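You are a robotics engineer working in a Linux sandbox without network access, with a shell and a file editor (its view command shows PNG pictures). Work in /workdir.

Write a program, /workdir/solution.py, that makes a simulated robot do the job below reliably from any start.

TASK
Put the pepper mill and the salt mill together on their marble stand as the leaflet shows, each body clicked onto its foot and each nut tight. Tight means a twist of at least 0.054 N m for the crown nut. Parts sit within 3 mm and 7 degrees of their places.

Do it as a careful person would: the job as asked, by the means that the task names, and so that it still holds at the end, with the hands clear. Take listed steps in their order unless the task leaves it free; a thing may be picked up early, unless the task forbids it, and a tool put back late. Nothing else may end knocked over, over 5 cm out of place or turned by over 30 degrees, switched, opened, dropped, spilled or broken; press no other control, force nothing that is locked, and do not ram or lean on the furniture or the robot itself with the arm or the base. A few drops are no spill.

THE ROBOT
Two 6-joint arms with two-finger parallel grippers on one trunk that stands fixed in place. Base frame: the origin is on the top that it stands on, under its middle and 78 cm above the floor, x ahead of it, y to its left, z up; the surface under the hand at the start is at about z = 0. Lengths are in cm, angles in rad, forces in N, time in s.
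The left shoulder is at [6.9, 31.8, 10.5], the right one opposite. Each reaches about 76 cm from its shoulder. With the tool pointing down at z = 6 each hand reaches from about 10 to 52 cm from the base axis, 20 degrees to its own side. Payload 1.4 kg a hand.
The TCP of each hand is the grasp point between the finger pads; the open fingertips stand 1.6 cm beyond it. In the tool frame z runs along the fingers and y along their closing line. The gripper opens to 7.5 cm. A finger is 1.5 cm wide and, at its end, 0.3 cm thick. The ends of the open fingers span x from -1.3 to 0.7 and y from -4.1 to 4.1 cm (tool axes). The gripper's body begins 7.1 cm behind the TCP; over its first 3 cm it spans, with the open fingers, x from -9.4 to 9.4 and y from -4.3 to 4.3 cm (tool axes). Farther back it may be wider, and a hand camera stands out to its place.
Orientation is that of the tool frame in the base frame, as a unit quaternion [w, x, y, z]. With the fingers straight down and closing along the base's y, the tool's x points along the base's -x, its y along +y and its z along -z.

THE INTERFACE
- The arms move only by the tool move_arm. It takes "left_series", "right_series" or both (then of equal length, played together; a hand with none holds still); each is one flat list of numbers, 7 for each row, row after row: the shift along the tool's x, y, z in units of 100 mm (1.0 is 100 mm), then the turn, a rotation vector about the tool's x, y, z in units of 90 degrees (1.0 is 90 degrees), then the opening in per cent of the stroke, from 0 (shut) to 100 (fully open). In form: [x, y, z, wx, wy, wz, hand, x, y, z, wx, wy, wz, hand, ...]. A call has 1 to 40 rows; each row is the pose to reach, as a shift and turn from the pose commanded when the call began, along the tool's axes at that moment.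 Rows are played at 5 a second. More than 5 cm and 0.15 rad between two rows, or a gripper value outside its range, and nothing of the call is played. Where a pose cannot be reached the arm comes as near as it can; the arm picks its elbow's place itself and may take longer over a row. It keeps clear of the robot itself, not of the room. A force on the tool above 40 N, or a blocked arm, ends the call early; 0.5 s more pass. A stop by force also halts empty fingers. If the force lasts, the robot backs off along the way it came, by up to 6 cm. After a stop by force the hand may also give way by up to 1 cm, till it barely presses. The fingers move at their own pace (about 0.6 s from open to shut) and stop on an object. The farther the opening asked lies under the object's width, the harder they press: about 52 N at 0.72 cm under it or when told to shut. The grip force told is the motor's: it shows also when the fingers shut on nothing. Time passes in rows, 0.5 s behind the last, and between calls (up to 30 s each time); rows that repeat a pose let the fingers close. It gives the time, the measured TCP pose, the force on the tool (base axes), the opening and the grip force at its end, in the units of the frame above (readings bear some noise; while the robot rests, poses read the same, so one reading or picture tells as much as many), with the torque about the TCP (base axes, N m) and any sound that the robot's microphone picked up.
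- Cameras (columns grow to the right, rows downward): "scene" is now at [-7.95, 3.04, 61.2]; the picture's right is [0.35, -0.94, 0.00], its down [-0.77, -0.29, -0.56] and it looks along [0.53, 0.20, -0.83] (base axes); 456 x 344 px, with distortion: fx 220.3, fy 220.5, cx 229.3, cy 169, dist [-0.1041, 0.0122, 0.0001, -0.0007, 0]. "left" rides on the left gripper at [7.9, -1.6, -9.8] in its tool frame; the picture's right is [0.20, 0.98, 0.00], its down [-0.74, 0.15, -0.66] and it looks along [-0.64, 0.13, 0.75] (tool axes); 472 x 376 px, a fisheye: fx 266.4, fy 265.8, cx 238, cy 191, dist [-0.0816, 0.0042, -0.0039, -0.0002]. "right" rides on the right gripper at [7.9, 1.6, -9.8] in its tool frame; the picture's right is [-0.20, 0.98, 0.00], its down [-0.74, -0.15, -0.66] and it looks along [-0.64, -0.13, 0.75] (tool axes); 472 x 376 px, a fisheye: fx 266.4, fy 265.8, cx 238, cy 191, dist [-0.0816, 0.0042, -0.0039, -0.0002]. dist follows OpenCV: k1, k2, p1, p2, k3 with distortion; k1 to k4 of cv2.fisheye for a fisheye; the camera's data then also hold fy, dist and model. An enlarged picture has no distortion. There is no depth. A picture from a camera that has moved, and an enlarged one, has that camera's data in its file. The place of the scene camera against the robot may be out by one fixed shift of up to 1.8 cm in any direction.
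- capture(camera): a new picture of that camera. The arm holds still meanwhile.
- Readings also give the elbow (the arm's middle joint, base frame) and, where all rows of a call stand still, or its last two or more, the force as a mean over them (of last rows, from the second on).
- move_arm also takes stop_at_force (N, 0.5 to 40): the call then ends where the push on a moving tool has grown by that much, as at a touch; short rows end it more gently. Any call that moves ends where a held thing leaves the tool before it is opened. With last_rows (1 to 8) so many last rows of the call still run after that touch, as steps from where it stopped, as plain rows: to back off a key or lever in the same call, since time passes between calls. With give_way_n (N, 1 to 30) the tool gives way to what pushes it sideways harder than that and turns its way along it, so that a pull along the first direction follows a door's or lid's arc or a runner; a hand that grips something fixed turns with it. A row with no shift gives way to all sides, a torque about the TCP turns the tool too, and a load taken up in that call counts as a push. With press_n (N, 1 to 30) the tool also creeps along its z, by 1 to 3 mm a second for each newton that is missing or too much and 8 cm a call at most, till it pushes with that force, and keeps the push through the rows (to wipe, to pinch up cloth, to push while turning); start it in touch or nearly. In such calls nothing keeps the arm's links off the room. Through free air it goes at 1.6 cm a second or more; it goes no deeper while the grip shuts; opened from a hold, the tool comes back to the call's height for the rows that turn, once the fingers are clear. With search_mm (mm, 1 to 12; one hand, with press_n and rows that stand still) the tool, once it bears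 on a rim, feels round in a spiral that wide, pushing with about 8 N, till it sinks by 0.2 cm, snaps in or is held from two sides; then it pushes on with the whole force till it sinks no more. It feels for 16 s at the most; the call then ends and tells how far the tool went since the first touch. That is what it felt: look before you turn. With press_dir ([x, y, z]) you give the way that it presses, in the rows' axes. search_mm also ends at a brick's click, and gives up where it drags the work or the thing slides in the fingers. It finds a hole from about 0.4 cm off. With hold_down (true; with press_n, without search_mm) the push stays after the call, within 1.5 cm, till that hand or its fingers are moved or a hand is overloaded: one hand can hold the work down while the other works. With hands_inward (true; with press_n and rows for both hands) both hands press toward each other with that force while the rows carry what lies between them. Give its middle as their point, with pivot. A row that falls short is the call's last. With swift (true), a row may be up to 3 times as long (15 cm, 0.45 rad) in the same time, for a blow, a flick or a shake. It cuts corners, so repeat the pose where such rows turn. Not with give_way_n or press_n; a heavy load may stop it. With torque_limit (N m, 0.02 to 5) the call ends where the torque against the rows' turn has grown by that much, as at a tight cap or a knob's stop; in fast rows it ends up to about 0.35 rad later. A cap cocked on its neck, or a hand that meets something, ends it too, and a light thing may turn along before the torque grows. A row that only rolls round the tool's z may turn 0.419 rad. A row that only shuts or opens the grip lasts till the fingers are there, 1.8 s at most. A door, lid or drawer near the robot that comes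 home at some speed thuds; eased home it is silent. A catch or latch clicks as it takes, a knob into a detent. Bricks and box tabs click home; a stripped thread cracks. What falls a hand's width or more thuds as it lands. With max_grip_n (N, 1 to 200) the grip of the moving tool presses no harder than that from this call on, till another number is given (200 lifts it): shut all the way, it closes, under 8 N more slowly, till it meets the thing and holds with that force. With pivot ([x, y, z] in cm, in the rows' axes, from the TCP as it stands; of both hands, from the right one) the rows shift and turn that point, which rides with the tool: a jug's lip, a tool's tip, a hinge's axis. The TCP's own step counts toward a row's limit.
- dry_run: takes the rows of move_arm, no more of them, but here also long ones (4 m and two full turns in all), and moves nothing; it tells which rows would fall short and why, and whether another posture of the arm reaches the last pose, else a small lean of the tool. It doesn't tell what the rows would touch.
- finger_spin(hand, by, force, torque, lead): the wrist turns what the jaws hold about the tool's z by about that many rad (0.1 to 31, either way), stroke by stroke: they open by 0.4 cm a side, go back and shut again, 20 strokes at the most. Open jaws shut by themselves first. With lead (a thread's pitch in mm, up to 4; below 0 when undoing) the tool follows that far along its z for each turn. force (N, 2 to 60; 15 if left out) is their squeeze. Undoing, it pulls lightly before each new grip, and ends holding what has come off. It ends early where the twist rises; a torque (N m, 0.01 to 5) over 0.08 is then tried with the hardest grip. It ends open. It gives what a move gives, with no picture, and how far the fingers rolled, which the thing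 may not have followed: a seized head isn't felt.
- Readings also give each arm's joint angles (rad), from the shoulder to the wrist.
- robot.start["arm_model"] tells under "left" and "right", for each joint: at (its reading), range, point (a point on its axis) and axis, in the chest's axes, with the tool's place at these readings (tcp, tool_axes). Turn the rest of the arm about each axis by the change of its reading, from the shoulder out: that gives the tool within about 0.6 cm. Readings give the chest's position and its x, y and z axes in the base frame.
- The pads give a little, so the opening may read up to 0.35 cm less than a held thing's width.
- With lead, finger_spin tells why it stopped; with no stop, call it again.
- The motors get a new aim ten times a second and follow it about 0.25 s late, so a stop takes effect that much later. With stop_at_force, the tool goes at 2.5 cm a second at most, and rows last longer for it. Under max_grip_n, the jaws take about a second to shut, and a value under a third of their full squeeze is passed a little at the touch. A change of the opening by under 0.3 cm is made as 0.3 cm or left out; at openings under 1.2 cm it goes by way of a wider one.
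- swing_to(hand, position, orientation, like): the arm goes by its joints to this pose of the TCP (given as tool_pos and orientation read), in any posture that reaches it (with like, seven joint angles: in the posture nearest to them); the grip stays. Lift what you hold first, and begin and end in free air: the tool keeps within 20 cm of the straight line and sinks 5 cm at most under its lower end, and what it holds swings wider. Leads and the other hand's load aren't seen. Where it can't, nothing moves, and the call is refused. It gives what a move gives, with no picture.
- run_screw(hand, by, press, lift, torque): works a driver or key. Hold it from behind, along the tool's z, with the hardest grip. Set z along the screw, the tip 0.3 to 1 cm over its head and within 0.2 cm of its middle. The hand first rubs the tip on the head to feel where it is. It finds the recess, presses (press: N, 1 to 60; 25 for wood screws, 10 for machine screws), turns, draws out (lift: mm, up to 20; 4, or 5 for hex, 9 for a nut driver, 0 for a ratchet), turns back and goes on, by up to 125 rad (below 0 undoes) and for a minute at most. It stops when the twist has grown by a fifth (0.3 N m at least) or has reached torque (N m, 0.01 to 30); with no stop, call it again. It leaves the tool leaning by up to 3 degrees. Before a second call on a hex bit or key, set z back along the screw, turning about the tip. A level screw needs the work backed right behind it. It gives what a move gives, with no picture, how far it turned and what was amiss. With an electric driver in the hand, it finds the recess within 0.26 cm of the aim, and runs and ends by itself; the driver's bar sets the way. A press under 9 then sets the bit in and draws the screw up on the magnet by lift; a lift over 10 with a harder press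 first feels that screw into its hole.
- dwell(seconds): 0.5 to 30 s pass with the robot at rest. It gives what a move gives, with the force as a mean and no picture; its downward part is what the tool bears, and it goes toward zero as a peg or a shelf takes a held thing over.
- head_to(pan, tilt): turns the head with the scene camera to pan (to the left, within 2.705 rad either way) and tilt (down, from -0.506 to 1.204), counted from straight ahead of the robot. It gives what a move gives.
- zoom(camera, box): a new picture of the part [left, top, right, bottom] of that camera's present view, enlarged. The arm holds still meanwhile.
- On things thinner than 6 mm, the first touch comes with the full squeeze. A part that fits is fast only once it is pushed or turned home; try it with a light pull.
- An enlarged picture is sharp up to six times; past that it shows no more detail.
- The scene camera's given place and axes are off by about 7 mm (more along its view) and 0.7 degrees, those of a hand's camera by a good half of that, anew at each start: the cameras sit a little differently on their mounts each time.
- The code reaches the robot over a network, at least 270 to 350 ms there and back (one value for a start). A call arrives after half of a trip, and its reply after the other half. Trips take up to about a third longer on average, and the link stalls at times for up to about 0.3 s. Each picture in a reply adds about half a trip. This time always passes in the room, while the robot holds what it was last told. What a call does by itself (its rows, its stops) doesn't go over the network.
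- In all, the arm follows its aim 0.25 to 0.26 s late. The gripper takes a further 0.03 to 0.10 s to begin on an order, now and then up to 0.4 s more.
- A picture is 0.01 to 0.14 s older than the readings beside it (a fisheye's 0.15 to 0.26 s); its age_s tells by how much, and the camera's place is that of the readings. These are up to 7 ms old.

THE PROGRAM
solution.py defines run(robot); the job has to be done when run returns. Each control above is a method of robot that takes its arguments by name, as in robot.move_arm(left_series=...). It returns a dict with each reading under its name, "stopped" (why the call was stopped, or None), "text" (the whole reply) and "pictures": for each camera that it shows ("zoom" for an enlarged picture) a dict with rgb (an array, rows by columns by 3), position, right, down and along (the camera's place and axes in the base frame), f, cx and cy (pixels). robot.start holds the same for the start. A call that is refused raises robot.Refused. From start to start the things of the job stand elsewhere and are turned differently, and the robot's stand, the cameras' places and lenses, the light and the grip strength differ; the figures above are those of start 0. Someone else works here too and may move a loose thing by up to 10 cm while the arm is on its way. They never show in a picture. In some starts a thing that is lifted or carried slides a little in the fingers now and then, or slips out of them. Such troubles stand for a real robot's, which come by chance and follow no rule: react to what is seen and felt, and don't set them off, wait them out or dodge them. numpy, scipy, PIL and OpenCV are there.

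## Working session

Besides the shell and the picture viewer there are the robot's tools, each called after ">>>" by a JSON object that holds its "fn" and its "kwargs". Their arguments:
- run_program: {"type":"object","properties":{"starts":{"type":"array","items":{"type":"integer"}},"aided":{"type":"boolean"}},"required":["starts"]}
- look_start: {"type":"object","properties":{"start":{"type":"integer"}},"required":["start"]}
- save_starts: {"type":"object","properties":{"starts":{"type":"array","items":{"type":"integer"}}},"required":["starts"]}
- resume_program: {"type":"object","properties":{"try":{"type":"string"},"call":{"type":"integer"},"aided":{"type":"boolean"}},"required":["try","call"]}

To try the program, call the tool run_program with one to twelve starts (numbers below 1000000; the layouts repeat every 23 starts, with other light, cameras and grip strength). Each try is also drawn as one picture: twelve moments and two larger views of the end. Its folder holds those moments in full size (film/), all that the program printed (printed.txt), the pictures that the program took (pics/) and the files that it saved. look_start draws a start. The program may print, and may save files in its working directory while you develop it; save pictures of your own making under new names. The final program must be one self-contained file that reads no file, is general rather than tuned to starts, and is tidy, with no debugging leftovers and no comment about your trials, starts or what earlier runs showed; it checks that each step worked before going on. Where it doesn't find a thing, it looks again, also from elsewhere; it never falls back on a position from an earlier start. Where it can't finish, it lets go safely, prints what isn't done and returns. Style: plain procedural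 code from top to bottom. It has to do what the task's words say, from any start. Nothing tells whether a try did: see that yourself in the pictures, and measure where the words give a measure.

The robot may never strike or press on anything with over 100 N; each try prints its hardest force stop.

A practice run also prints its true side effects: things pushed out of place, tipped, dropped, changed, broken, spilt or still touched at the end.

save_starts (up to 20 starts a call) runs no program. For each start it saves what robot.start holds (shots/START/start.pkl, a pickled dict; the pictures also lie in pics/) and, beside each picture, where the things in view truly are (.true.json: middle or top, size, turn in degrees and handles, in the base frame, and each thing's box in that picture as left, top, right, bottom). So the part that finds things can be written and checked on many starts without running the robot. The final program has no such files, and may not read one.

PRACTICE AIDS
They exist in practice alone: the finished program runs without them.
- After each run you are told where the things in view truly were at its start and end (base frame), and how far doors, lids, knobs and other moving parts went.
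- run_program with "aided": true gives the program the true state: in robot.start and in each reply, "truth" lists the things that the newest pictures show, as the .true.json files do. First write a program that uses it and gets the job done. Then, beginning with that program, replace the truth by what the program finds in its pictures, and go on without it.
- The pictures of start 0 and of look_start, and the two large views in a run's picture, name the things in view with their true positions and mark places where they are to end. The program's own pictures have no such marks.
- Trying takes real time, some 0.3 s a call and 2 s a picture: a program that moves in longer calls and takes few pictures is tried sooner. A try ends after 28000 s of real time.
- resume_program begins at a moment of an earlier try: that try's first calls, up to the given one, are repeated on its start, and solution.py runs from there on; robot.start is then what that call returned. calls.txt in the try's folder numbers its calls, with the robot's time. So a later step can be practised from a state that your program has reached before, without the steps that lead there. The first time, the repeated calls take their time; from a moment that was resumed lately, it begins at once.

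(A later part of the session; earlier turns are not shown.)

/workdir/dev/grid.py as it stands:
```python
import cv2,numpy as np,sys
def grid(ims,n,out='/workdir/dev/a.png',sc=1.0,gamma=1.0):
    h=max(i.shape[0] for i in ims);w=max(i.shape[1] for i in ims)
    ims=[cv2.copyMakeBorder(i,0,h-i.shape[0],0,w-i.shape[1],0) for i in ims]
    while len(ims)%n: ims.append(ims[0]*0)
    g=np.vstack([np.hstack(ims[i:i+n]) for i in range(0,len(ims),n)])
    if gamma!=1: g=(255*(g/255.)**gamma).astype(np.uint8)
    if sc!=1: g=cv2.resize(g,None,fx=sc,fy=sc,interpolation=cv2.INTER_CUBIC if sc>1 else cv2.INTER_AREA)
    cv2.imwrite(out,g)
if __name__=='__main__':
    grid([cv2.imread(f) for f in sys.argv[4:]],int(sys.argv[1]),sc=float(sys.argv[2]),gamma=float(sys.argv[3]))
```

```bash
cd /workdir; cat src/7_pick.py src/8_fit.py
```

```text
# ---------------------------------------------------------------- picking up

# Height of the fingertips on the part, its width there, opening to come with, squeeze (N), tilts (degrees).
GRIP = {
    'foot': SimpleNamespace(h=0.65, width=5.0, opening=6.8, force=35, tilts=(18, 24, 30)),
    'shaft': SimpleNamespace(h=7.0, width=0.6, opening=4.0, force=25, tilts=(35, 40)),
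    'ring': SimpleNamespace(h=1.6, width=3.2, opening=5.0, force=35, tilts=(42, 39)),
    'spring': SimpleNamespace(h=1.6, width=1.16, opening=3.0, force=22, tilts=(36, 40)),
    'body': SimpleNamespace(h=3.4, width=4.5, opening=7.0, force=45, tilts=(32, 36)),
    'head': SimpleNamespace(h=0.8, width=5.05, opening=7.0, force=35, tilts=(25, 30)),
    'nut': SimpleNamespace(h=0.4, width=1.68, opening=3.4, force=25, tilts=(24, 28)),
}


def grasp_pose(part, heading, tilt):
    R = swing(UP, part.R[:, 2]) @ tool_axes(heading, tilt)
    return on_axis(part, GRIP[part.kind].h) - R @ TIP, R


def hover_pose(part, heading, tilt):
    """Just above the part, or just before a shaft."""
    P, R = grasp_pose(part, heading, tilt)
    if part.kind == 'shaft':
        return P + rot(UP * heading) @ [-3.5, 0, 2.5], R
    return P + UP * (height(part.kind) - GRIP[part.kind].h + 1.3), R


def overhang(P, R):
    """How far the hand stands out over the surroundings, beyond the area of the parts."""
    palm = P + box((-9.5, 1.3), (-5.5, 5.5), [-7]) @ R.T
    return max(0, (palm[:, :2] @ S.area[:, :2].T + S.area[:, 2]).max() - 5)


def share_seen(eye, part, others):
    X = circle(part, radius(part.kind), 0.3, 12)
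    return 1 - np.any([X[:, 0] > np.inf] + [hidden_by_turned(other, X, eye) for other in others], axis=0).mean()


def heading_merit(mill, heading):
    """At a mill the hand should point outward, yet crosswise to the scene camera's view."""
    view = unit((seat(mill) - S.lens['scene'].pos) * [1, 1, 0])
    return 2 * min(abs(np.cross(view, rot(UP * heading)[:, 0])[2]), 0.8) - 0.8 * (heading - bearing(seat(mill))) ** 2


def plan_grasp(part):
    """The heading and tilt with the most room and a free view."""
    grip, cloud, plans = GRIP[part.kind], obstacles(part), []
    for rank, tilt in enumerate(np.array(grip.tilts) * DEG):
        for turn in np.arange(-84, 85, 12) * DEG:
            heading = bearing(part.pos) + turn
            hover, (P, R) = hover_pose(part, heading, tilt), grasp_pose(part, heading, tilt)
            poses = [hover, ((hover[0] + P) / 2, R), (P, R), (P + 3 * UP, R)]
            room = min(joint_room(posture_for(*pose)) for pose in poses)
            if room > 0.04:
                gap = clearance(poses, grip.opening, cloud)
                view = share_seen(hover[0] + R @ S.mount.pos, part, things(part))
                merit = min(gap, 2.2) + 5 * min(room, 0.2) + view - 0.3 * (abs(turn) + rank + overhang(P, R))
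                if part.kind == 'shaft':
                    merit += max(heading_merit(part.mill, heading + k) for k in np.arange(-2, 3) * np.pi / 2)
                plans.append((merit - 10 * (gap < 0.2), heading, tilt))
    if not plans or max(plans)[0] < -5:
        raise Trouble(f'there is no room to grip {name(part)}')
    return max(plans)[1:]


def sight_loose(part, reach):
    """Measure a loose part afresh with the hand camera."""
    cam = look([part.pos, on_axis(part, height(part.kind))], radius(part.kind) + 0.5 + reach)
    if part.kind == 'shaft':
        both = [part, part.holder]
        shift = best_shift([cam], both, things(), reach, np.eye(3), 0.2)[0]
        part.pos, part.holder.pos = part.pos + shift, part.holder.pos + shift
        find_lean([cam], part, things(), 0.04)
        refine([cam], both, [slack([part], on_axis(part, 1), 0.05, [.02, .02, 0]),
                             slack(both, part.pos, [.2, .2, .1])], things())
    else:
        snap([cam], part, things(), reach, depth=reach * (0.6 if part.kind in WOODEN else 0.25))
        refine([cam], [part], [slack([part], part.pos, 0.3)], things())
    if part.support < 0.45:
        raise Trouble(f'{name(part)} is not where it was')


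def hold(part):
    """Note where the part now sits in the hand."""
    P, R = tool_pose()
    part.hold = (part.pos - P) @ R, R.T @ part.R


def off_middle(part):
    """How far a held part seems to be from the middle of the jaws."""
    return (part.hold[0] + GRIP[part.kind].h * part.hold[1][:, 2])[1]


def gripped(part):
    return 0.6 * GRIP[part.kind].width < S.width < GRIP[part.kind].width + 0.6


def off_grip(part):
    P, R = tool_pose()
    return on_axis(part, GRIP[part.kind].h) - P - R @ TIP


def grasp(part, heading, tilt, sight):
    """Bring the open fingers round a part, guided by the function `sight`, and shut them."""
    grip = GRIP[part.kind]
    for _ in range(3):
        sight(part, 0.6)
        if np.linalg.norm(off_grip(part)) < 0.45:
            break
        move(grasp_pose(part, heading, tilt))
    if np.linalg.norm(miss_below(on_axis(part, grip.h), TIP)) > 0.14:
        trim(on_axis(part, grip.h), TIP, 0.14)
    if abs(off_grip(part)[2]) > 0.15:
        dip(-off_grip(part)[2], TIP)
    set_jaws(0, max_grip_n=grip.force)
    if not gripped(part):
        raise Trouble(f'{name(part)} was not gripped')
    hold(part)
    part.hold[0][1] -= off_middle(part)
    S.held = part


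def pick(part):
    heading, tilt = plan_grasp(part)
    travel(*hover_pose(part, heading, tilt), GRIP[part.kind].opening)
    sight_loose(part, 2.0)
    move(hover_pose(part, heading, tilt), grasp_pose(part, heading, tilt), step=1.5)
    grasp(part, heading, tilt, sight_loose)
    P, R = tool_pose()
    part.home = part.pos, R
    move((P + 3.5 * part.R[:, 2], R), step=1.2)


# ---------------------------------------------------------------- putting on

# Levels are heights of a part's lower end over the stand's top.
LEVEL = {'foot': 0, 'shaft': -0.8, 'ring': 0.4, 'spring': 1.9, 'body': 1.3, 'head': 8.9, 'nut': 12.2}
ROD_TOP = LEVEL['shaft'] + height('shaft')
THREAD_START, PITCH = 12.8, 0.1
# Narrow places on a part's way down: their level, how far it goes in, and how well it must be aimed.
GATES = {
    'foot': [(0.4, 0.4, 0.13)],
    'shaft': [(0.0, 0.8, 0.1)],
    'ring': [(1.9, 0.7, 0.1)],
    'spring': [(ROD_TOP, 0.6, 0.12)],
    'body': [(1.9, 0.4, 0.14)],
    'head': [(ROD_TOP, 0.6, 0.11), (9.5, 0.6, 0.2)],
    'nut': [(ROD_TOP, ROD_TOP - THREAD_START, 0.1)],
}
# Where to feel for a gate, as (ahead, left) of where it is seen.
FEELS = [(0, 0), (0, 0), (-.15, 0), (.15, 0), (0, .13), (0, -.13), (-.28, 0), (.28, 0)]
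# These would swivel between the fingertips if they were pushed and turned where they catch.
DELICATE = ('ring', 'spring', 'head')


def carried(part):
    """Update the held part's pose from the hand's."""
    P, R = tool_pose()
    part.pos, part.R = P + R @ part.hold[0], R @ part.hold[1]


def pose_holding(part, pos, R):
    """The tool pose nearest to R that has the held part upright with its lower end at pos."""
    R = swing(R @ part.hold[1][:, 2], UP) @ R
    return pos - R @ part.hold[0], R


def heading_of(R):
    return np.arctan2(-R[1, 0], -R[0, 0])


def stack(mill):
    return [part for (owner, _), part in S.parts.items() if owner == mill and part.fitted]


def level_of(part):
    return part.pos[2] - S.stand.pos[2]


def on_mill(mill, level):
    return seat(mill) + level * UP


def suppose_at(part, level):
    part.pos, part.R = on_mill(part.mill, level), np.eye(3)


def arrival_level(part):
    return (ROD_TOP if S.parts[part.mill, 'shaft'].fitted else 1.2) + 1.7


def room_at(part, poses):
    """Room to the joints' limits and to everything but the part's own mill."""
    room = min(joint_room(posture_for(*pose)) for pose in poses)
    return room, clearance(poses, GRIP[part.kind].opening, obstacles(part, *stack(part.mill)))


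def plan_fitting(part):
    """Tool axes for putting a part on its mill. A shaft's square peg is kept square to the stand."""
    R, plans = tool_pose()[1], []
    turns = bearing(seat(part.mill)) - heading_of(R) + np.arange(-60, 61, 10) * DEG
    if part.kind == 'shaft':
        peg = S.stand.R.T @ R @ part.hold[1][:, 0]
        turns = np.arange(-2, 3) * np.pi / 2 - np.arctan2(peg[1], peg[0])
    for turn in turns:
        poses = [pose_holding(part, on_mill(part.mill, level), rot(UP * turn) @ R)
                 for level in np.linspace(arrival_level(part), LEVEL[part.kind] + 0.5, 4)]
        room, gap = room_at(part, poses)
        if room > 0.02 and gap > 0.2:
            merit = min(gap, 2) + 10 * min(room, 0.12) + heading_merit(part.mill, heading_of(poses[0][1]))
            plans.append((merit, poses[0][1]))
    if not plans:
        raise Trouble(f'the {part.mill} mill is out of reach')
    return max(plans, key=lambda plan: plan[0])[1]


def visible_stack(part):
    """What is on the part's mill already and can be seen, each set to its proper place."""
    fixed = [t for t in stack(part.mill) if t is not part]
    for t in fixed:
        suppose_at(t, LEVEL[t.kind])
    covered = ('ring', 'spring') if any(t.kind == 'body' for t in fixed) else ()
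    return [t for t in fixed if t.kind not in covered]


def swivelled(part, cams, others):
    """Other poses that a part may have taken by swivelling between the fingertips."""
    if part.kind == 'shaft':
        guess = copy(part)
        find_lean(cams, guess, others, 0.25)
        return [guess]
    grip, closing = on_axis(part, GRIP[part.kind].h), tool_pose()[1][:, 1]
    turns = [rot(closing * angle * DEG) for angle in (-9, 9) if part.kind != 'spring']
    return [copy(part, pos=grip + turn @ (part.pos - grip), R=turn @ part.R) for turn in turns]


def locate(part, cams, reach):
    """Fit a part, its mill and the hand camera's pose to a picture from each camera."""
    hand, scene = cams
    fixed = visible_stack(part)
    others = fixed + [t for t in things(part) if flat_distance(t.pos, seat(part.mill)) > 1]
    axes, held = tool_pose()[1], part is S.held
    # A spring's outline is ragged, so a held one is taken to be midway between the jaws.
    centred = held and part.kind == 'spring'
    swivel = np.array([.03, .1, .03]) / (3 if part.kind == 'spring' else 1)

    def fit(guess, reach):
        if centred:
            guess.score = snap(cams, guess, others, 1.3 * reach, axes[:, [0, 2, 1]])
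        else:
            guess.score = snap(cams, guess, others, reach, ray_axes(hand, on_axis(guess, 1)), 1.5 * reach)
        grip = on_axis(guess, GRIP[part.kind].h)
        refine(cams, [guess] + fixed + [S.stand],
               [slack([guess], grip, [.15, .015 if centred else .15, .15], swivel, axes),
                slack([hand, guess] if held else [hand], grip, 0.2, 0.006), slack([scene], grip, 0.03),
                *[slack([t], t.pos, [.06, .06, .02], np.array([.015, .015, 0]) * (t.kind == 'shaft')) for t in fixed]],
               others)
        return guess

    shift = best_shift([hand], fixed + [S.stand], others + [part], reach + 0.2, ray_axes(hand, part.pos))[0]
    hand.pos = hand.pos - shift
    first = fit(copy(part, pos=part.pos - shift * held, held=held), reach)
    for rod in [t for t in fixed if t.kind == 'shaft' and t.support < 0.8 and level_of(part) > 6 and part.kind != 'nut']:
        find_lean(cams, rod, others + [first], 0.1)
        fit(first, reach)
    best = first
    if first.support < 0.86:
        rivals = [fit(guess, 0.4) for guess in swivelled(first, cams, others)]
        best = fit(max([first] + rivals, key=lambda guess: guess.support + 0.04 * (guess is first)), 0.1)
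    part.pos, part.R, part.support, part.score = best.pos, best.R, best.support, best.score
    R = hand.R @ S.mount.R.T
    part.hold = (part.pos - hand.pos) @ R + S.mount.pos, R.T @ part.R
    if held and not centred and part.support > 0.7:
        S.mount.pos[1] -= 0.2 * np.clip(off_middle(part), -0.1, 0.1)
    P, R = tool_pose()
    S.drift = S.drift + part.pos - P - R @ part.hold[0]


def watch(part, reach):
    """Measure a part against its mill in both cameras."""
    if part is S.held:
        carried(part)
    below = thing('rim', on_mill(part.mill, max(0, level_of(part) - 2.2)))
    points = np.vstack([circle(part, radius(part.kind), h) for h in (0, min(height(part.kind), 9))]
                       + [circle(below, 2.9 if level_of(part) < 6 else 0.5, 0)])
    cams = [look(points, 0.3 + reach), look(np.vstack([points, seat(part.mill)]), reach, 'scene')]
    locate(part, cams, reach)
    if S.stand.support < 0.45:
        raise Trouble('the stand is not seen where it was')
    if part.support < 0.45:
        raise Trouble(f'{name(part)} is not seen where it should be')


def gate_point(part, level):
    shaft = S.parts[part.mill, 'shaft']
    return on_axis(shaft, height('shaft')) if level == ROD_TOP else on_mill(part.mill, level)


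def line_up(part, R, level, offset, tolerance):
    """Bring the held part to just over a gate, aimed at it."""
    for round_ in range(5):
        goal = gate_point(part, level) + offset
        miss = np.linalg.norm(miss_below(goal, part.hold[0]))
        if miss > 0.6 or not 0.35 < level_of(part) - level < 1.35 or lean(part) > 3 * DEG:
            move(pose_holding(part, goal + 0.85 * UP, R), step=1.5)
        elif miss < tolerance + 0.015 * round_:
            return
        trim(goal, part.hold[0], tolerance)
        watch(part, 0.3)


def free_turn(part, R, most):
    """How far, up to `most`, the hand can turn about the mill with the part."""
    for turn in most * np.linspace(1, 0, 10):
        room, gap = room_at(part, [pose_holding(part, part.pos, rot(UP * turn * u) @ R) for u in (0.5, 1)])
        if room > 0.05 and gap > 0.7:
            break
    return turn


def twirl(part, R, most):
    """Turn the held part to and fro under a light push, so that it finds its way in."""
    turns = [free_turn(part, R, most), free_turn(part, R, -most), 0]
    poses = [pose_holding(part, part.pos, rot(UP * turn) @ R) for turn in turns]
    postures = postures_along(S.q, poses, 1.0, part.hold[0])
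    push = pushing(-4 * UP, part.hold[0])
    play([aim + push for aim in aims_along(postures)])


def pass_gate(part, R, level, depth, tolerance):
    """Feed the held part through a narrow place; where it catches, lift it and feel round."""
    if level_of(part) > level + 2.5:
        move(pose_holding(part, on_mill(part.mill, level + 1.1), R), step=1.2)
        watch(part, 0.4)
    for attempt, feel in enumerate(FEELS):
        line_up(part, R, level, rot(UP * heading_of(R))[:, :2] @ feel, tolerance)
        for push in range(2 if part.kind in DELICATE else 3):
            if push < 2:
                dip(level_of(part) - level + depth + 0.2 + 0.2 * push, part.hold[0])
            else:
                twirl(part, R, (20 + 25 * (attempt > 0) * (part.kind == 'shaft')) * DEG)
            watch(part, 0.3)
            astray = flat_distance(part.pos, gate_point(part, level)) > 0.45 or lean(part) > 7 * DEG
            if level_of(part) < level - 0.55 * depth and not astray:
                return
            if astray or (part.kind in DELICATE and level_of(part) > level - 0.15):
                break
        move(pose_holding(part, part.pos + (level + 0.9 - level_of(part)) * UP, R), step=1.2)
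        watch(part, 0.3)
    raise Trouble(f'{name(part)} does not go in')


def lower_spring(spring, R):
    """Lead the spring down the rod. Tells whether it is round the rod."""
    move(pose_holding(spring, on_mill(spring.mill, LEVEL['spring'] + 1.6), R), step=1.2)
    watch(spring, 0.5)
    return flat_distance(spring.pos, seat(spring.mill)) < 0.5


def click_home(body, R):
    """Push the body down, harder and harder. Tells whether its catch has snapped."""
    rest, clicked = S.q - DROOP, False
    for force in (12, 24, 33, 39, 44, 48):
        told = play([rest + pushing(-force * UP, body.hold[0])] * 3)
        clicked = 'snap' in told or 'click' in told
        if clicked or S.force[2] > 34:
            break
    play([rest] * 2)
    return clicked


def screw_down(nut, R):
    """Turn the nut down stroke by stroke. Tells whether it has come tight, so that the fingers slide on it."""
    opening, about = GRIP['nut'].opening, nut.hold[0].copy()
    R = pose_holding(nut, nut.pos, rot(UP * (bearing(nut.pos) - heading_of(R))) @ R)[1]
    first, last = free_turn(nut, R, 57 * DEG), free_turn(nut, R, -57 * DEG)
    level, twists = level_of(nut), []

    def sweep(q, start, end, drop):
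        postures = [q]
        for turn in np.linspace(start, end, int(abs(end - start) / 0.135) + 2)[1:]:
            axes = rot(UP * turn) @ R
            postures.append(joints_for(on_mill(nut.mill, level - drop) - axes @ about, axes, postures[-1]))
        return postures

    play(aims_along(postures_along(S.q, [pose_holding(nut, nut.pos - 0.2 * UP, rot(UP * last) @ R)], 1.0, about)))
    S.held = None
    for stroke in range(40):
        back = sweep(S.q, last, first, 0)
        forth = sweep(back[-1], first, last, 0.1)
        play([S.aim] + aims_along(back[1:] + forth), [opening] * len(back) + [0] * len(forth))
        if not gripped(nut):
            raise Trouble(f'{name(nut)} is not between the fingers')
        twists.append(abs(S.aim - S.q)[5] * STIFFNESS[5])
        level = max(level - PITCH * (first - last) / (2 * np.pi), LEVEL['nut'] - 0.1)
        say('stroke', stroke, round(twists[-1], 3), S.width, S.squeeze, DEV.last['left_wrist_torque'], S.force)
        if stroke % 5 == 4:
            watch(nut, 0.3)
            level = level_of(nut)
        if stroke > 15 and level < LEVEL['nut'] + 0.15 and (
                min(twists[-3:]) > np.median(twists[:12]) + 0.07 or stroke > 27):
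            return True
    return False


def let_go(part):
    S.held = None
    set_jaws(min(GRIP[part.kind].width + 1.4, FULL_OPENING))
    P, R = tool_pose()
    move(raised(P - 3.5 * R[:, 2] * [1, 1, 0], R, P[2] - 3.5 * R[2, 2]), step=1.5)


def sits(part):
    """Look whether a part that was let go is in its place."""
    suppose_at(part, LEVEL[part.kind])
    watch(part, 0.4)
    sunk = abs(level_of(part) - LEVEL[part.kind]) < (0.45 if part.kind == 'spring' else 0.22)
    return sunk and flat_distance(part.pos, seat(part.mill)) < 0.33 and lean(part) < 5 * DEG


def put_on(part):
    R = plan_fitting(part)
    finish = {'spring': lower_spring, 'body': click_home, 'nut': screw_down}.get(part.kind)
    travel(*pose_holding(part, on_mill(part.mill, arrival_level(part)), R))
    watch(part, 0.8)
    for gate in GATES[part.kind][:-1]:
        pass_gate(part, R, *gate)
    for _ in range(4):
        pass_gate(part, R, *GATES[part.kind][-1])
        if finish is None or finish(part, R):
            let_go(part)
            if sits(part):
                suppose_at(part, LEVEL[part.kind])
                part.fitted = True
                return
            print(f'{name(part)} does not sit in its place; taking it again')
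            heading, tilt = heading_of(R), GRIP[part.kind].tilts[0] * DEG
            set_jaws(GRIP[part.kind].opening)
            move(grasp_pose(part, heading, tilt), step=1.5)
            grasp(part, heading, tilt, watch)
        if part.kind == 'nut':
            break
        move(pose_holding(part, on_mill(part.mill, GATES[part.kind][-1][0] + 0.9), R), step=1.2)
        watch(part, 0.5)
    raise Trouble(f'{name(part)} does not come to its place')


# ---------------------------------------------------------------- the job

def set_back(part):
    """Take the held part off its mill and stand it where it came from."""
    carried(part)
    if flat_distance(part.pos, seat(part.mill)) < 2:
        move(pose_holding(part, np.r_[part.pos[:2], on_mill(part.mill, arrival_level(part))[2]], tool_pose()[1]),
             step=1.2)
    P, R = pose_holding(part, *part.home)
    travel(P + 3.5 * UP, R)
    move((P, R), step=0.7)
    carried(part)
    let_go(part)


def clear_hand():
    """Get the hand empty and clear of everything."""
    if S.held and gripped(S.held):
        set_back(S.held)
    elif S.opening == 0:
        S.held = None
        set_jaws(min(S.width + 1.4, FULL_OPENING))
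    travel(*lookout(bearing(tool_pose()[0])))


def install(mill, kind):
    for attempt in range(4):
        try:
            if attempt:
                clear_hand()
            if attempt or (mill, kind) not in S.parts:
                survey(attempt)
            if (mill, kind) not in S.parts:
                raise Trouble(f'the {mill} {kind} was not found')
            pick(S.parts[mill, kind])
            return put_on(S.parts[mill, kind])
        except Trouble as trouble:
            print(f'{trouble}; trying again')
    raise Trouble(f'the {mill} {kind} could not be fitted')


def run(robot):
    steps = [(mill, kind) for kind in LEVEL for mill in MILLS]
    try:
        get_ready(robot)
        while steps:
            install(*steps[0])
            steps.pop(0)
        print('Both mills are assembled.')
    except (Trouble, robot.Refused) as trouble:
        print(f'Stopped: {trouble}. Not done:', ', '.join(' '.join(step) for step in steps))
    try:
        if S.parts:
            clear_hand()
    except (Trouble, robot.Refused) as trouble:
        print(f'The hand could not be drawn back: {trouble}.')
```

```bash
cd /workdir; cat dev/hooks.py dev/t_all.py dev/mk.sh; cat dev/lib.py; cat dev/ev_watch.py; ls dev runs
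```

```text
# ---- dev hooks
import pickle, time, gzip, base64, copy as pycopy, traceback
np.set_printoptions(precision=2,suppress=True,linewidth=200)
DEV=SimpleNamespace(log=[],n=0,base=0,shots=0,t0=time.time(),last={},off=False,views=[],truth=[],known={},quiet=False,f=open('trace.txt','w'))
def say(*a): print(f"[{DEV.n+DEV.base} {DEV.last.get('time_s',0):.0f}s]",*a,flush=True,file=DEV.f)
_print=print
def print(*a,**k):
    if 'file' not in k: say('PRINT',*a)
    _print(*a,**k)
class Tap:
    def __init__(s,r): s.r=r; s.start=r.start; s.Refused=r.Refused; DEV.log.append(('start',{},dict(r.start))); DEV.last=r.start
    def __getattr__(s,n):
        def f(**k):
            try: r=getattr(s.r,n)(**k)
            except s.Refused as e:
                say('REFUSED',n,e); DEV.n+=1; DEV.log.append((n,k,str(e))); raise
            DEV.n+=1
            q=dict(r);q['pictures']={c:dict(p,rgb=cv2.imencode('.jpg',p['rgb'],[1,95])[1]) for c,p in r.get('pictures',{}).items()}
            DEV.log.append((n,k,q))
            if 'time_s' in r: DEV.last=r
            if 'truth' in r and n=='zoom':
                if DEV.truth and DEV.tt==DEV.n-1: DEV.truth=r['truth']+[t for t in DEV.truth if not any(t['name']==u['name'] and t['centre']==u['centre'] for u in r['truth'])]
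                else: DEV.truth=r['truth']
                DEV.tt=DEV.n
            if r.get('stopped'): say('STOPPED',n,r['stopped'])
            for l in r['text'].split('\n'):
                if not l.startswith(('time_s','left','right','chest','head pan')) and 'times; it has' not in l and 'stops so far' not in l: say('   TEXT',l[:300])
            return r
        return f
def dump():
    if not DEV.off: pickle.dump(DEV.log,open('log.pkl','wb'));pickle.dump(DEV.views,open('views.pkl','wb'))
def slim(c):
    if not hasattr(c,'jpg'): c.jpg=cv2.imencode('.jpg',c.rgb,[1,95])[1]
    return SimpleNamespace(**{k:v if k=='jpg' else pycopy.copy(v) for k,v in vars(c).items() if k not in('image','fields','rgb')})
def state():
    for l in S.lens.values(): l.rgb=l.image=None
    return pickle.dumps({k:v for k,v in vars(S).items() if k not in('robot','sights')})
_look=look
DEV.cams=[]
def look(*a):
    c=_look(*a);DEV.cams=DEV.cams[-1:]+[c];DEV.views.append(SimpleNamespace(n=DEV.n+DEV.base,fn='look',cams=[slim(c)],args=a));return c
def logged(fn,count):
    f=globals()[fn]
    def g(part,reach):
        v=SimpleNamespace(fn=fn,key=(part.mill,part.kind),reach=reach,pre=state())
        try: return f(part,reach)
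        finally:
            v.n=DEV.n+DEV.base;v.post=state();v.truth=DEV.truth;v.cams=[slim(c) for c in DEV.cams[-count:]];DEV.views.append(v)
    globals()[fn]=g
logged('watch',2);logged('sight_loose',1)
def checkpoint(tag):
    d={k:v for k,v in vars(S).items() if k!='robot'}
    for l in d['lens'].values(): l.rgb=l.image=None
    pickle.dump(d,open(f'ck_{DEV.n+DEV.base:04d}_{tag}.pkl','wb'))
def restore(robot,b):
    vars(S).update(pickle.loads(gzip.decompress(base64.b64decode(b)))); S.robot=robot
def true_of(part):
    st=[t for t in DEV.truth if t['name']=='marble mill stand']
    if st: DEV.ts=np.r_[st[0]['centre'][:2],5.6]
    if not hasattr(DEV,'ts'): DEV.ts=S.stand.pos
    c=(on_axis(part,height(part.kind)/2)-S.stand.pos)@S.stand.R+DEV.ts;ts=[t for t in DEV.truth if part.kind in t['name'] and 'size' in t and 'holder' not in t['name']]
    if not ts: return ''
    t=min(ts,key=lambda t:np.linalg.norm(c-t['centre']))
    return f"| E{c-t['centre']} y{t['yaw']:.0f} t{t['tilt']} L{t['foot_top_z'][0]-5.6:.1f}"
def wrap(n,after,before=None):
    f=globals()[n]
    def g(*a,**k):
        b=before(*a,**k) if before else None;r=None
        try:
            r=f(*a,**k);return r
        finally: after(b,r,*a,**k)
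    globals()[n]=g
def _w0(part,reach):
    if part is S.held: carried(part)
    return part.pos.copy()
wrap('sight_loose',lambda p0,r,part,reach:say('sight',part.kind,'d',part.pos-p0,'z',round(part.pos[2]-board_z(),2),'s',round(part.support,2),'off',off_grip(part),true_of(part)),lambda part,reach:part.pos.copy())
wrap('watch',lambda p0,r,part,reach:say('watch',part.kind,'d',part.pos-p0,'L',round(level_of(part),2),'off',(part.pos-seat(part.mill))[:2],'lean',(part.R[:2,2]/DEG).round(1),'tip',(gate_point(part,ROD_TOP)-seat(part.mill))[:2] if level_of(part)>8 else '','s',round(getattr(part,'support',0),2),round(getattr(part,'score',0),2),[round(float(getattr(t,'support',0)),1) for t in (S.stand,S.parts[part.mill,'shaft'])],true_of(part)),_w0)
wrap('trim',lambda a,r,goal,about,tolerance:say('trim',a[0],'->',miss_below(goal,about),DEV.n-a[1]),lambda goal,about,tolerance:(miss_below(goal,about),DEV.n))
wrap('dip',lambda z,r,depth,about:say('dip',round(depth,2),round(z-tool_pose()[0][2],2)),lambda *a:tool_pose()[0][2])
wrap('click_home',lambda z,r,*a:say('click',r,[l[2]['left_wrist_force'][2] for l in DEV.log[z:]]),lambda *a:len(DEV.log))
wrap('twirl',lambda z,r,*a:say('twirl',round(z-tool_pose()[0][2],2)),lambda *a:tool_pose()[0][2])
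wrap('pick',lambda z,r,part:say('== picked',name(part),S.width,'heading',round(heading_of(tool_pose()[1])/DEG)))
wrap('plan_fitting',lambda z,R,part:say('fit heading',None if R is None else round(heading_of(R)/DEG)))
wrap('survey',lambda z,r,a:say('survey',len(S.parts),' '.join(f'{m[0]}{k}{(p.pos[:2]-S.stand.pos[:2]).round(1)}' for (m,k),p in S.parts.items() if not p.fitted)))
wrap('get_ready',lambda z,r,robot:say('ready',getattr(S,'stand',None) and (S.stand.pos,S.stand.support),len(getattr(S,'sights',[])),S.mount.pos,S.lens['scene'].pos))
wrap('install',lambda z,r,m,k:None,lambda m,k:(say('#### install',m,k),checkpoint(m[0]+k)))
_run=run
def run(robot):
    try:
        if 'CK' in globals():
            tap=Tap(robot);restore(tap,CK)
            globals()['get_ready']=lambda r:None
            _i=install
            globals()['install']=lambda m,k:None if (m,k) in S.parts and S.parts[m,k].fitted else _i(m,k)
            _run(tap)
        else: _run(Tap(robot))
    except Exception: say(traceback.format_exc());raise
    finally: say('real',round(time.time()-DEV.t0),'cpu',round(time.process_time()));dump()
#!/bin/bash
# mk.sh TEST [checkpoint.pkl]
cd /workdir; cat src/*.py dev/hooks.py > solution.py
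if [ -n "$2" ]; then python3 -c "
import gzip,base64,re;print('CK=',base64.b64encode(gzip.compress(open('$2','rb').read())));print('DEV.base=',int(re.search(r'ck_(\d+)','$2').group(1)))" >> solution.py; fi
cat dev/$1.py >> solution.py; python3 -m py_compile solution.py; date
import sys,glob,pickle,numpy as np,cv2,copy as pycopy
from types import SimpleNamespace as NS
exec(compile(''.join(open(f).read() for f in sorted(glob.glob('/workdir/src/*.py'))),'src','exec'),globals())
from grid import grid as montage
np.set_printoptions(precision=2,suppress=True,linewidth=200)
def wake(c):
    c=pycopy.copy(c)
    if hasattr(c,'jpg'): c.rgb=cv2.imdecode(c.jpg,1)
    c.image=cv2.GaussianBlur(np.sqrt(c.rgb.astype(np.float32)/255+.02),(0,0),.7);c.fields={};return c
def views(run): return pickle.load(open(glob.glob(f'/workdir/runs/{run}')[0]+'/views.pkl','rb'))
def draw(cam,items,others=(),text='',size=440,around=None,dots=True):
    lo=np.zeros(2);span=cam.size.max()
    if around is not None:
        X,r=around;span=2*r*cam.focal[0]/np.linalg.norm(X-cam.pos);lo=project(cam,X)-span/2
    k=size/span;M=np.array([[k,0,-k*lo[0]],[0,k,-k*lo[1]]])
    im=cv2.warpAffine(np.ascontiguousarray((255*(cam.rgb[:,:,::-1]/255.)**0.75).astype(np.uint8)),M,(size,size),flags=cv2.INTER_CUBIC)
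    for it,col in zip(items,[(0,255,0),(255,0,255),(0,255,255),(255,255,0),(0,0,255)]*9):
        if not dots: break
        for u,v in np.round((project(cam,outline(cam,it,list(items)+list(others))[:,:3])-lo)*k).astype(int):
            if 0<=u<size and 0<=v<size: im[v:v+2,u:u+2]=col
    cv2.putText(im,text,(4,16),0,0.5,(0,0,255),1);return im
"""ev_watch.py BATCH old|new [kinds] : errors of watch against the truth"""
import lib,os,collections,time
from lib import *
from multiprocessing import Pool
mode=sys.argv[2];kinds=sys.argv[3].split(',') if len(sys.argv)>3 else list(GRIP)
def one(d):
    run=os.path.basename(d);out=[];log=pickle.load(open(d+'/log.pkl','rb'))
    ts=np.r_[[t for l in log[:90] for t in l[2].get('truth',[]) if t['name']=='marble mill stand'][0]['centre'][:2],5.6];del log
    count=collections.Counter()
    for v in views(run):
        if v.fn!='watch' or v.key[1] not in kinds: continue
        count[v.key]+=1
        if count[v.key]>int(os.environ.get('MAXN',14)): continue
        vars(S).update(pickle.loads(v.post if mode=='old' else v.pre));p=S.parts[v.key]
        if mode!='old':
            if p is S.held: carried(p)
            cams=[wake(c) for c in v.cams];cams[0].pos,cams[0].R=hand_camera_pose();cams[1].pos,cams[1].R=S.lens['scene'].pos.copy(),S.lens['scene'].R.copy()
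            locate(p,cams,v.reach)
        c=(on_axis(p,height(p.kind)/2)-S.stand.pos)@S.stand.R+ts
        tt=[t for t in v.truth if p.kind in t['name'] and 'size' in t and 'holder' not in t['name']]
        if not tt: continue
        t=min(tt,key=lambda t:np.linalg.norm(c-t['centre']))
        out.append((p.kind,run[9:],v.n,c-t['centre'],lean(p)/DEG,t['tilt'],p.support,p.score,p is S.held,level_of(p)))
    return out
runs=[d for d in sorted(glob.glob(f'/workdir/runs/{sys.argv[1]}_start*')) if not d.endswith(('022_start15','022_start12'))]
t0=time.time()
with Pool(2) as P: R=sum(P.map(one,runs,1),[])
for k in kinds:
    r=[x for x in R if x[0]==k]
    if not r: continue
    bad=[x for x in r if np.linalg.norm(x[3])>.3 or abs(x[4]-x[5])>4.5];good=[x for x in r if not any(x is b for b in bad)]
    E=np.array([x[3] for x in good])
    print(k,len(r),'bad',len(bad),'mean',E.mean(0),'std',E.std(0),'support',np.percentile([x[6] for x in good],[0,5,25,50]),'score',np.percentile([x[7] for x in good],[0,5,25,50]))
    for x in bad[:int(os.environ.get('SHOW',12))]: print('    ',x[1],x[2],x[3],'lean',round(x[4]),x[5],'s',round(x[6],2),round(x[7],2),'held' if x[8] else '',round(x[9],1))
print(round(time.time()-t0))
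dev:
a.png
b.png
b1.py
b2.py
b3.py
b4.py
base.py
bundle.pkl
bundle.py
cal0.py
cal8.pkl
cal_data.py
cal_new.pkl
cal_r.py
cal_sets.pkl
cal_t.py
calv.py
d1.py
d2.py
data.py
dith.py
e1.txt
e2.txt
ed.py
err0.py
ev.py
ev_loose.py
ev_watch.py
fing.py
grid.py
grips.py
hooks.py
kfit.py
kin.py
lg.py
lib.py
lint.py
loose_new.pkl
m0.png
m1.png
m2.png
mk.sh
mock.py
mont.py
p1.txt
p2.txt
pop.pkl
pop.py
pop2.py
pop3.py
pop4.py
prof.py
replay.py
rp
see.py
sur_0_022_start10.pkl
sur_1_022_start0.pkl
sur_r.py
t_a.py
t_all.py
t_b.py
t_c.py
t_cal.py
t_d.py
t_e.py
t_fric.py
t_sur.py
t_x.py
tm.py
v0.py
v1.py

runs:
004_start8
005_start8
006_start8
007_start0
007_start3
008_start3
009_start13
009_start19
009_start2
009_start8
010_start0
010_start13
010_start2
010_start3
011_start0
012_start0
013_start0
014_start0
015_start0
016_start0
017_start0
018_start0
019_start0
020_start0
020_start13
020_start2
020_start3
021_start0
021_start13
021_start2
021_start8
022_start0
022_start10
022_start11
022_start12
022_start13
022_start15
022_start2
022_start21
022_start3
022_start4
022_start6
022_start8
```

```bash
cd /workdir; for s in 4 21 6 10; do echo "== $s"; grep -E "picked|fit heading|PRINT|TEXT" -A1 runs/022_start$s/trace.txt | grep -E "picked|watch|PRINT|TEXT" | cut -c1-190 | head -34; done
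```

```text
== 4
[52 131s] == picked the pepper foot 4.8 heading 37
[55 136s] watch foot d [0.14 0.1  0.33] L 2.92 off [ 0.13 -0.14] lean [ 0.2 -0.8] tip  s 0.87 0.49 [0.9, 0.9] | E[-0.06 -0.06  0.17] y-145 t1 L2.7
[70 169s] == picked the salt foot 6.83 heading -11
[70 169s] PRINT the salt foot is not where it was; trying again
[101 257s] == picked the salt foot 4.84 heading 52
[104 262s] watch foot d [ 0.03 -0.17  0.16] L 3.17 off [ 0.12 -0.18] lean [-0.7 -0.4] tip  s 0.8 0.43 [0.8, 0.9] | E[0.01 0.02 0.02] y-171 t1 L3.1
[131 325s] == picked the pepper shaft 0.51 heading -15
[134 328s] watch shaft d [ 0.24  0.18 -0.07] L 2.61 off [0.1  0.31] lean [-1.4  1. ] tip  s 0.98 0.51 [1.0, 1.0] | E[-0.07  0.03  0.11] y-88 t1 L2.5
[155 371s] == picked the salt shaft 0.51 heading -37
[158 374s] watch shaft d [-0.08 -0.43 -1.02] L 1.99 off [-0.81 -1.97] lean [1.5 2.9] tip  s 0.95 0.51 [0.9, 1.0] | E[-0.13 -0.01  0.08] y-85 t3 L1.8
[275 620s] PRINT the salt shaft is not seen where it should be; trying again
[291 644s] PRINT the salt shaft was not found; trying again
[313 744s] == picked the salt shaft 4.02 heading 21
[313 744s] PRINT the salt shaft is not where it was; trying again
[335 812s] == picked the salt shaft 4.02 heading 66
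[335 812s] PRINT the salt shaft is not where it was; trying again
[335 812s] PRINT Stopped: the salt shaft could not be fitted. Not done: salt shaft, pepper ring, salt ring, pepper spring, salt spring, pepper body, salt body, pepper head, salt head, pepper
== 21
[51 127s] == picked the pepper foot 4.9 heading 2
[54 132s] watch foot d [ 0.27 -0.03  0.17] L 2.87 off [-0.02  0.03] lean [ 0.3 -1. ] tip  s 0.83 0.48 [0.9, 0.9] | E[-0.12 -0.09  0.12] y-121 t1 L2.7
[75 182s] == picked the salt foot 4.9 heading -92
[78 188s] watch foot d [ 0.28 -0.35 -0.01] L 2.54 off [-0.06 -0.11] lean [ 0.3 -0.8] tip  s 0.76 0.37 [0.9, 0.9] | E[-0.06 -0.03 -0.01] y-44 t1 L2.5
[99 239s] == picked the pepper shaft 0.51 heading -5
[102 242s] watch shaft d [ 0.22  0.42 -0.22] L 3.13 off [0.9  1.91] lean [-1.1 -3.4] tip  s 0.55 0.33 [0.9, 0.5] | E[ 0.07 -0.02  1.22] y-76 t4 L1.8
[247 550s] PRINT the pepper shaft is not seen where it should be; trying again
[278 643s] == picked the pepper shaft 4.01 heading -40
[278 643s] PRINT the pepper shaft is not where it was; trying again
[306 726s] == picked the pepper shaft 4.01 heading 74
[306 726s] PRINT the pepper shaft is not where it was; trying again
[332 807s] == picked the pepper shaft 4.01 heading -28
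[332 807s] PRINT the pepper shaft is not where it was; trying again
[332 807s] PRINT Stopped: the pepper shaft could not be fitted. Not done: pepper shaft, salt shaft, pepper ring, salt ring, pepper spring, salt spring, pepper body, salt body, pepper head, s
== 6
[51 128s] == picked the pepper foot 4.88 heading 6
[54 133s] watch foot d [0.23 0.09 0.08] L 2.68 off [0.08 0.14] lean [ 0.2 -0.6] tip  s 0.83 0.44 [0.9, 0.9] | E[-0.02  0.02  0.03] y-114 t1 L2.6
[77 187s] == picked the salt foot 4.84 heading -6
[80 193s] watch foot d [ 0.34 -0.36  0.21] L 2.99 off [ 0.01 -0.3 ] lean [ 0.4 -0. ] tip  s 0.73 0.36 [0.8, 0.9] | E[-0.08  0.    0.04] y-119 t0 L3.0
[101 244s] == picked the pepper shaft 0.5 heading -8
[104 247s] watch shaft d [0.22 0.09 0.  ] L 2.67 off [0.05 0.18] lean [0.2 0.8] tip  s 0.95 0.48 [1.0, 0.9] | E[-0.02 -0.03  0.07] y-89 t1 L2.6
[128 294s] == picked the salt shaft 0.48 heading -32
[131 297s] watch shaft d [ 0.04 -0.1   0.13] L 2.66 off [-0.26  0.12] lean [ 0.8 -0.9] tip  s 0.96 0.63 [1.0, 1.0] | E[0.03 0.01 0.06] y-90 t1 L2.6
[157 354s] == picked the pepper ring 3.08 heading 125
[158 358s]    TEXT heard: thud
[158 358s]    TEXT stopped in row 11 (left hand): the held thing left the tool; the commanded pose is now the measured one
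[159 359s] PRINT the arm was stopped: stopped in row 11 (left hand): the held thing left the tool; the commanded pose is now the measured one; trying again
[178 422s] == picked the pepper ring 5.0 heading -2
[178 422s] PRINT the pepper ring is not where it was; trying again
[196 484s] == picked the pepper ring 5.0 heading -1
[196 484s] PRINT the pepper ring is not where it was; trying again
[214 546s] == picked the pepper ring 5.0 heading -2
[214 546s] PRINT the pepper ring is not where it was; trying again
[214 546s] PRINT Stopped: the pepper ring could not be fitted. Not done: pepper ring, salt ring, pepper spring, salt spring, pepper body, salt body, pepper head, salt head, pepper nut, salt 
== 10
[52 131s] == picked the pepper foot 4.89 heading 1
[55 136s] watch foot d [0.3  0.07 0.09] L 2.65 off [-0.03  0.17] lean [ 0.6 -0.4] tip  s 0.8 0.48 [0.9, 0.8] | E[-0.02 -0.04 -0.  ] y-113 t1 L2.6
[77 191s] == picked the salt foot 4.89 heading -2
[80 196s] watch foot d [ 0.4  -0.22  0.06] L 2.87 off [ 0.13 -0.35] lean [-0.2  0.6] tip  s 0.74 0.42 [0.8, 0.9] | E[ 0.03 -0.04  0.02] y-117 t0 L2.9
[103 254s] == picked the pepper shaft 0.49 heading -4
[106 257s] watch shaft d [ 0.29  0.12 -0.03] L 2.54 off [0.13 0.14] lean [0.5 0.7] tip  s 0.92 0.55 [1.0, 0.9] | E[-0.02  0.02  0.04] y-84 t1 L2.5
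[129 302s] == picked the salt shaft 0.49 heading -28
[132 305s] watch shaft d [ 0.17 -0.3  -0.01] L 2.61 off [-0.01 -0.18] lean [ 1.2 -0.1] tip  s 0.89 0.51 [1.0, 0.9] | E[0.04 0.01 0.01] y-91 t1 L2.6
[156 355s] == picked the pepper ring 3.09 heading 117
[159 364s] watch ring d [0.33 0.29 0.08] L 14.46 off [-0.06  0.34] lean [1.3 0.1] tip [0.   0.01] s 0.97 0.8 [1.0, 0.9] | E[-0.04 -0.06 -0.04] y132 t1 L14.5
[184 421s] == picked the salt ring 3.09 heading -87
[187 426s] watch ring d [ 0.19  0.14 -0.06] L 14.35 off [-0.12  0.16] lean [ 1.  -0.9] tip [0.06 0.01] s 0.9 0.62 [1.0, 0.9] | E[-0.   -0.06 -0.05] y-31 t1 L14.4
[208 479s] == picked the pepper spring 1.09 heading 72
[211 487s] watch spring d [0.38 0.28 0.25] L 14.69 off [0.18 0.37] lean [1.2 0.2] tip [ 0.04 -0.01] s 0.82 0.27 [1.0, 0.9] | E[ 0.   -0.02 -0.01] y178 t0 L14.7
[237 540s] == picked the salt spring 1.14 heading 40
[240 546s] watch spring d [0.28 0.04 0.11] L 15.06 off [ 0.17 -0.04] lean [ 0.2 -0.4] tip [ 0.06 -0.  ] s 0.86 0.3 [1.0, 0.9] | E[ 0.08 -0.05  0.06] y-159 t0 L15.0
[265 598s] == picked the pepper body 4.52 heading 29
[268 604s] watch body d [0.17 0.23 0.01] L 14.29 off [-0.52  0.23] lean [2.5 0.1] tip [-0.07 -0.02] s 0.91 0.63 [0.9, 0.9] | E[-0.04  0.04 -0.02] y-140 t2 L14.3
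[277 626s]    TEXT heard: snap
[290 656s] == picked the salt body 4.52 heading 1
[293 660s] watch body d [ 0.13 -0.3  -0.01] L 14.52 off [-0.09 -0.26] lean [2.1 0.2] tip [-0.13 -0.04] s 0.88 0.63 [1.0, 0.9] | E[-0.03 -0.04  0.01] y-100 t1 L14.4
[309 696s]    TEXT heard: snap
[324 723s] == picked the pepper head 4.97 heading 2
[327 729s] watch head d [ 0.25  0.06 -0.23] L 14.28 off [0.15 0.13] lean [0.9 0.1] tip [-0.04 -0.03] s 0.86 0.59 [0.9, 0.9] | E[ 0.07  0.03 -0.07] y-114 t2 L14.2
[350 778s] == picked the salt head 4.97 heading -1
[353 785s] watch head d [ 0.13 -0.14  0.04] L 14.57 off [ 0.14 -0.15] lean [ 0.3 -0.7] tip [-0.09 -0.03] s 0.87 0.63 [1.0, 0.8] | E[-0.05 -0.07  0.02] y-117 t1 L14.5
[380 845s] == picked the pepper nut 1.61 heading 68
[383 852s] watch nut d [ 0.33  0.11 -0.11] L 14.81 off [0.24 0.11] lean [-0.1 -0.1] tip [ 0.09 -0.02] s 0.96 0.69 [1.0, 0.8] | E[0.04 0.01 0.01] y-179 t1 L14.8
[432 1100s] == picked the salt nut 1.61 heading 0
[435 1107s] watch nut d [ 0.51 -0.28 -0.01] L 14.43 off [ 0.48 -0.21] lean [-0.1  0.5] tip [-0.08 -0.01] s 0.95 0.58 [1.0, 0.9] | E[-0.02 -0.    0.03] y-119 t1 L14.4
[490 1372s] PRINT Both mills are assembled.
```

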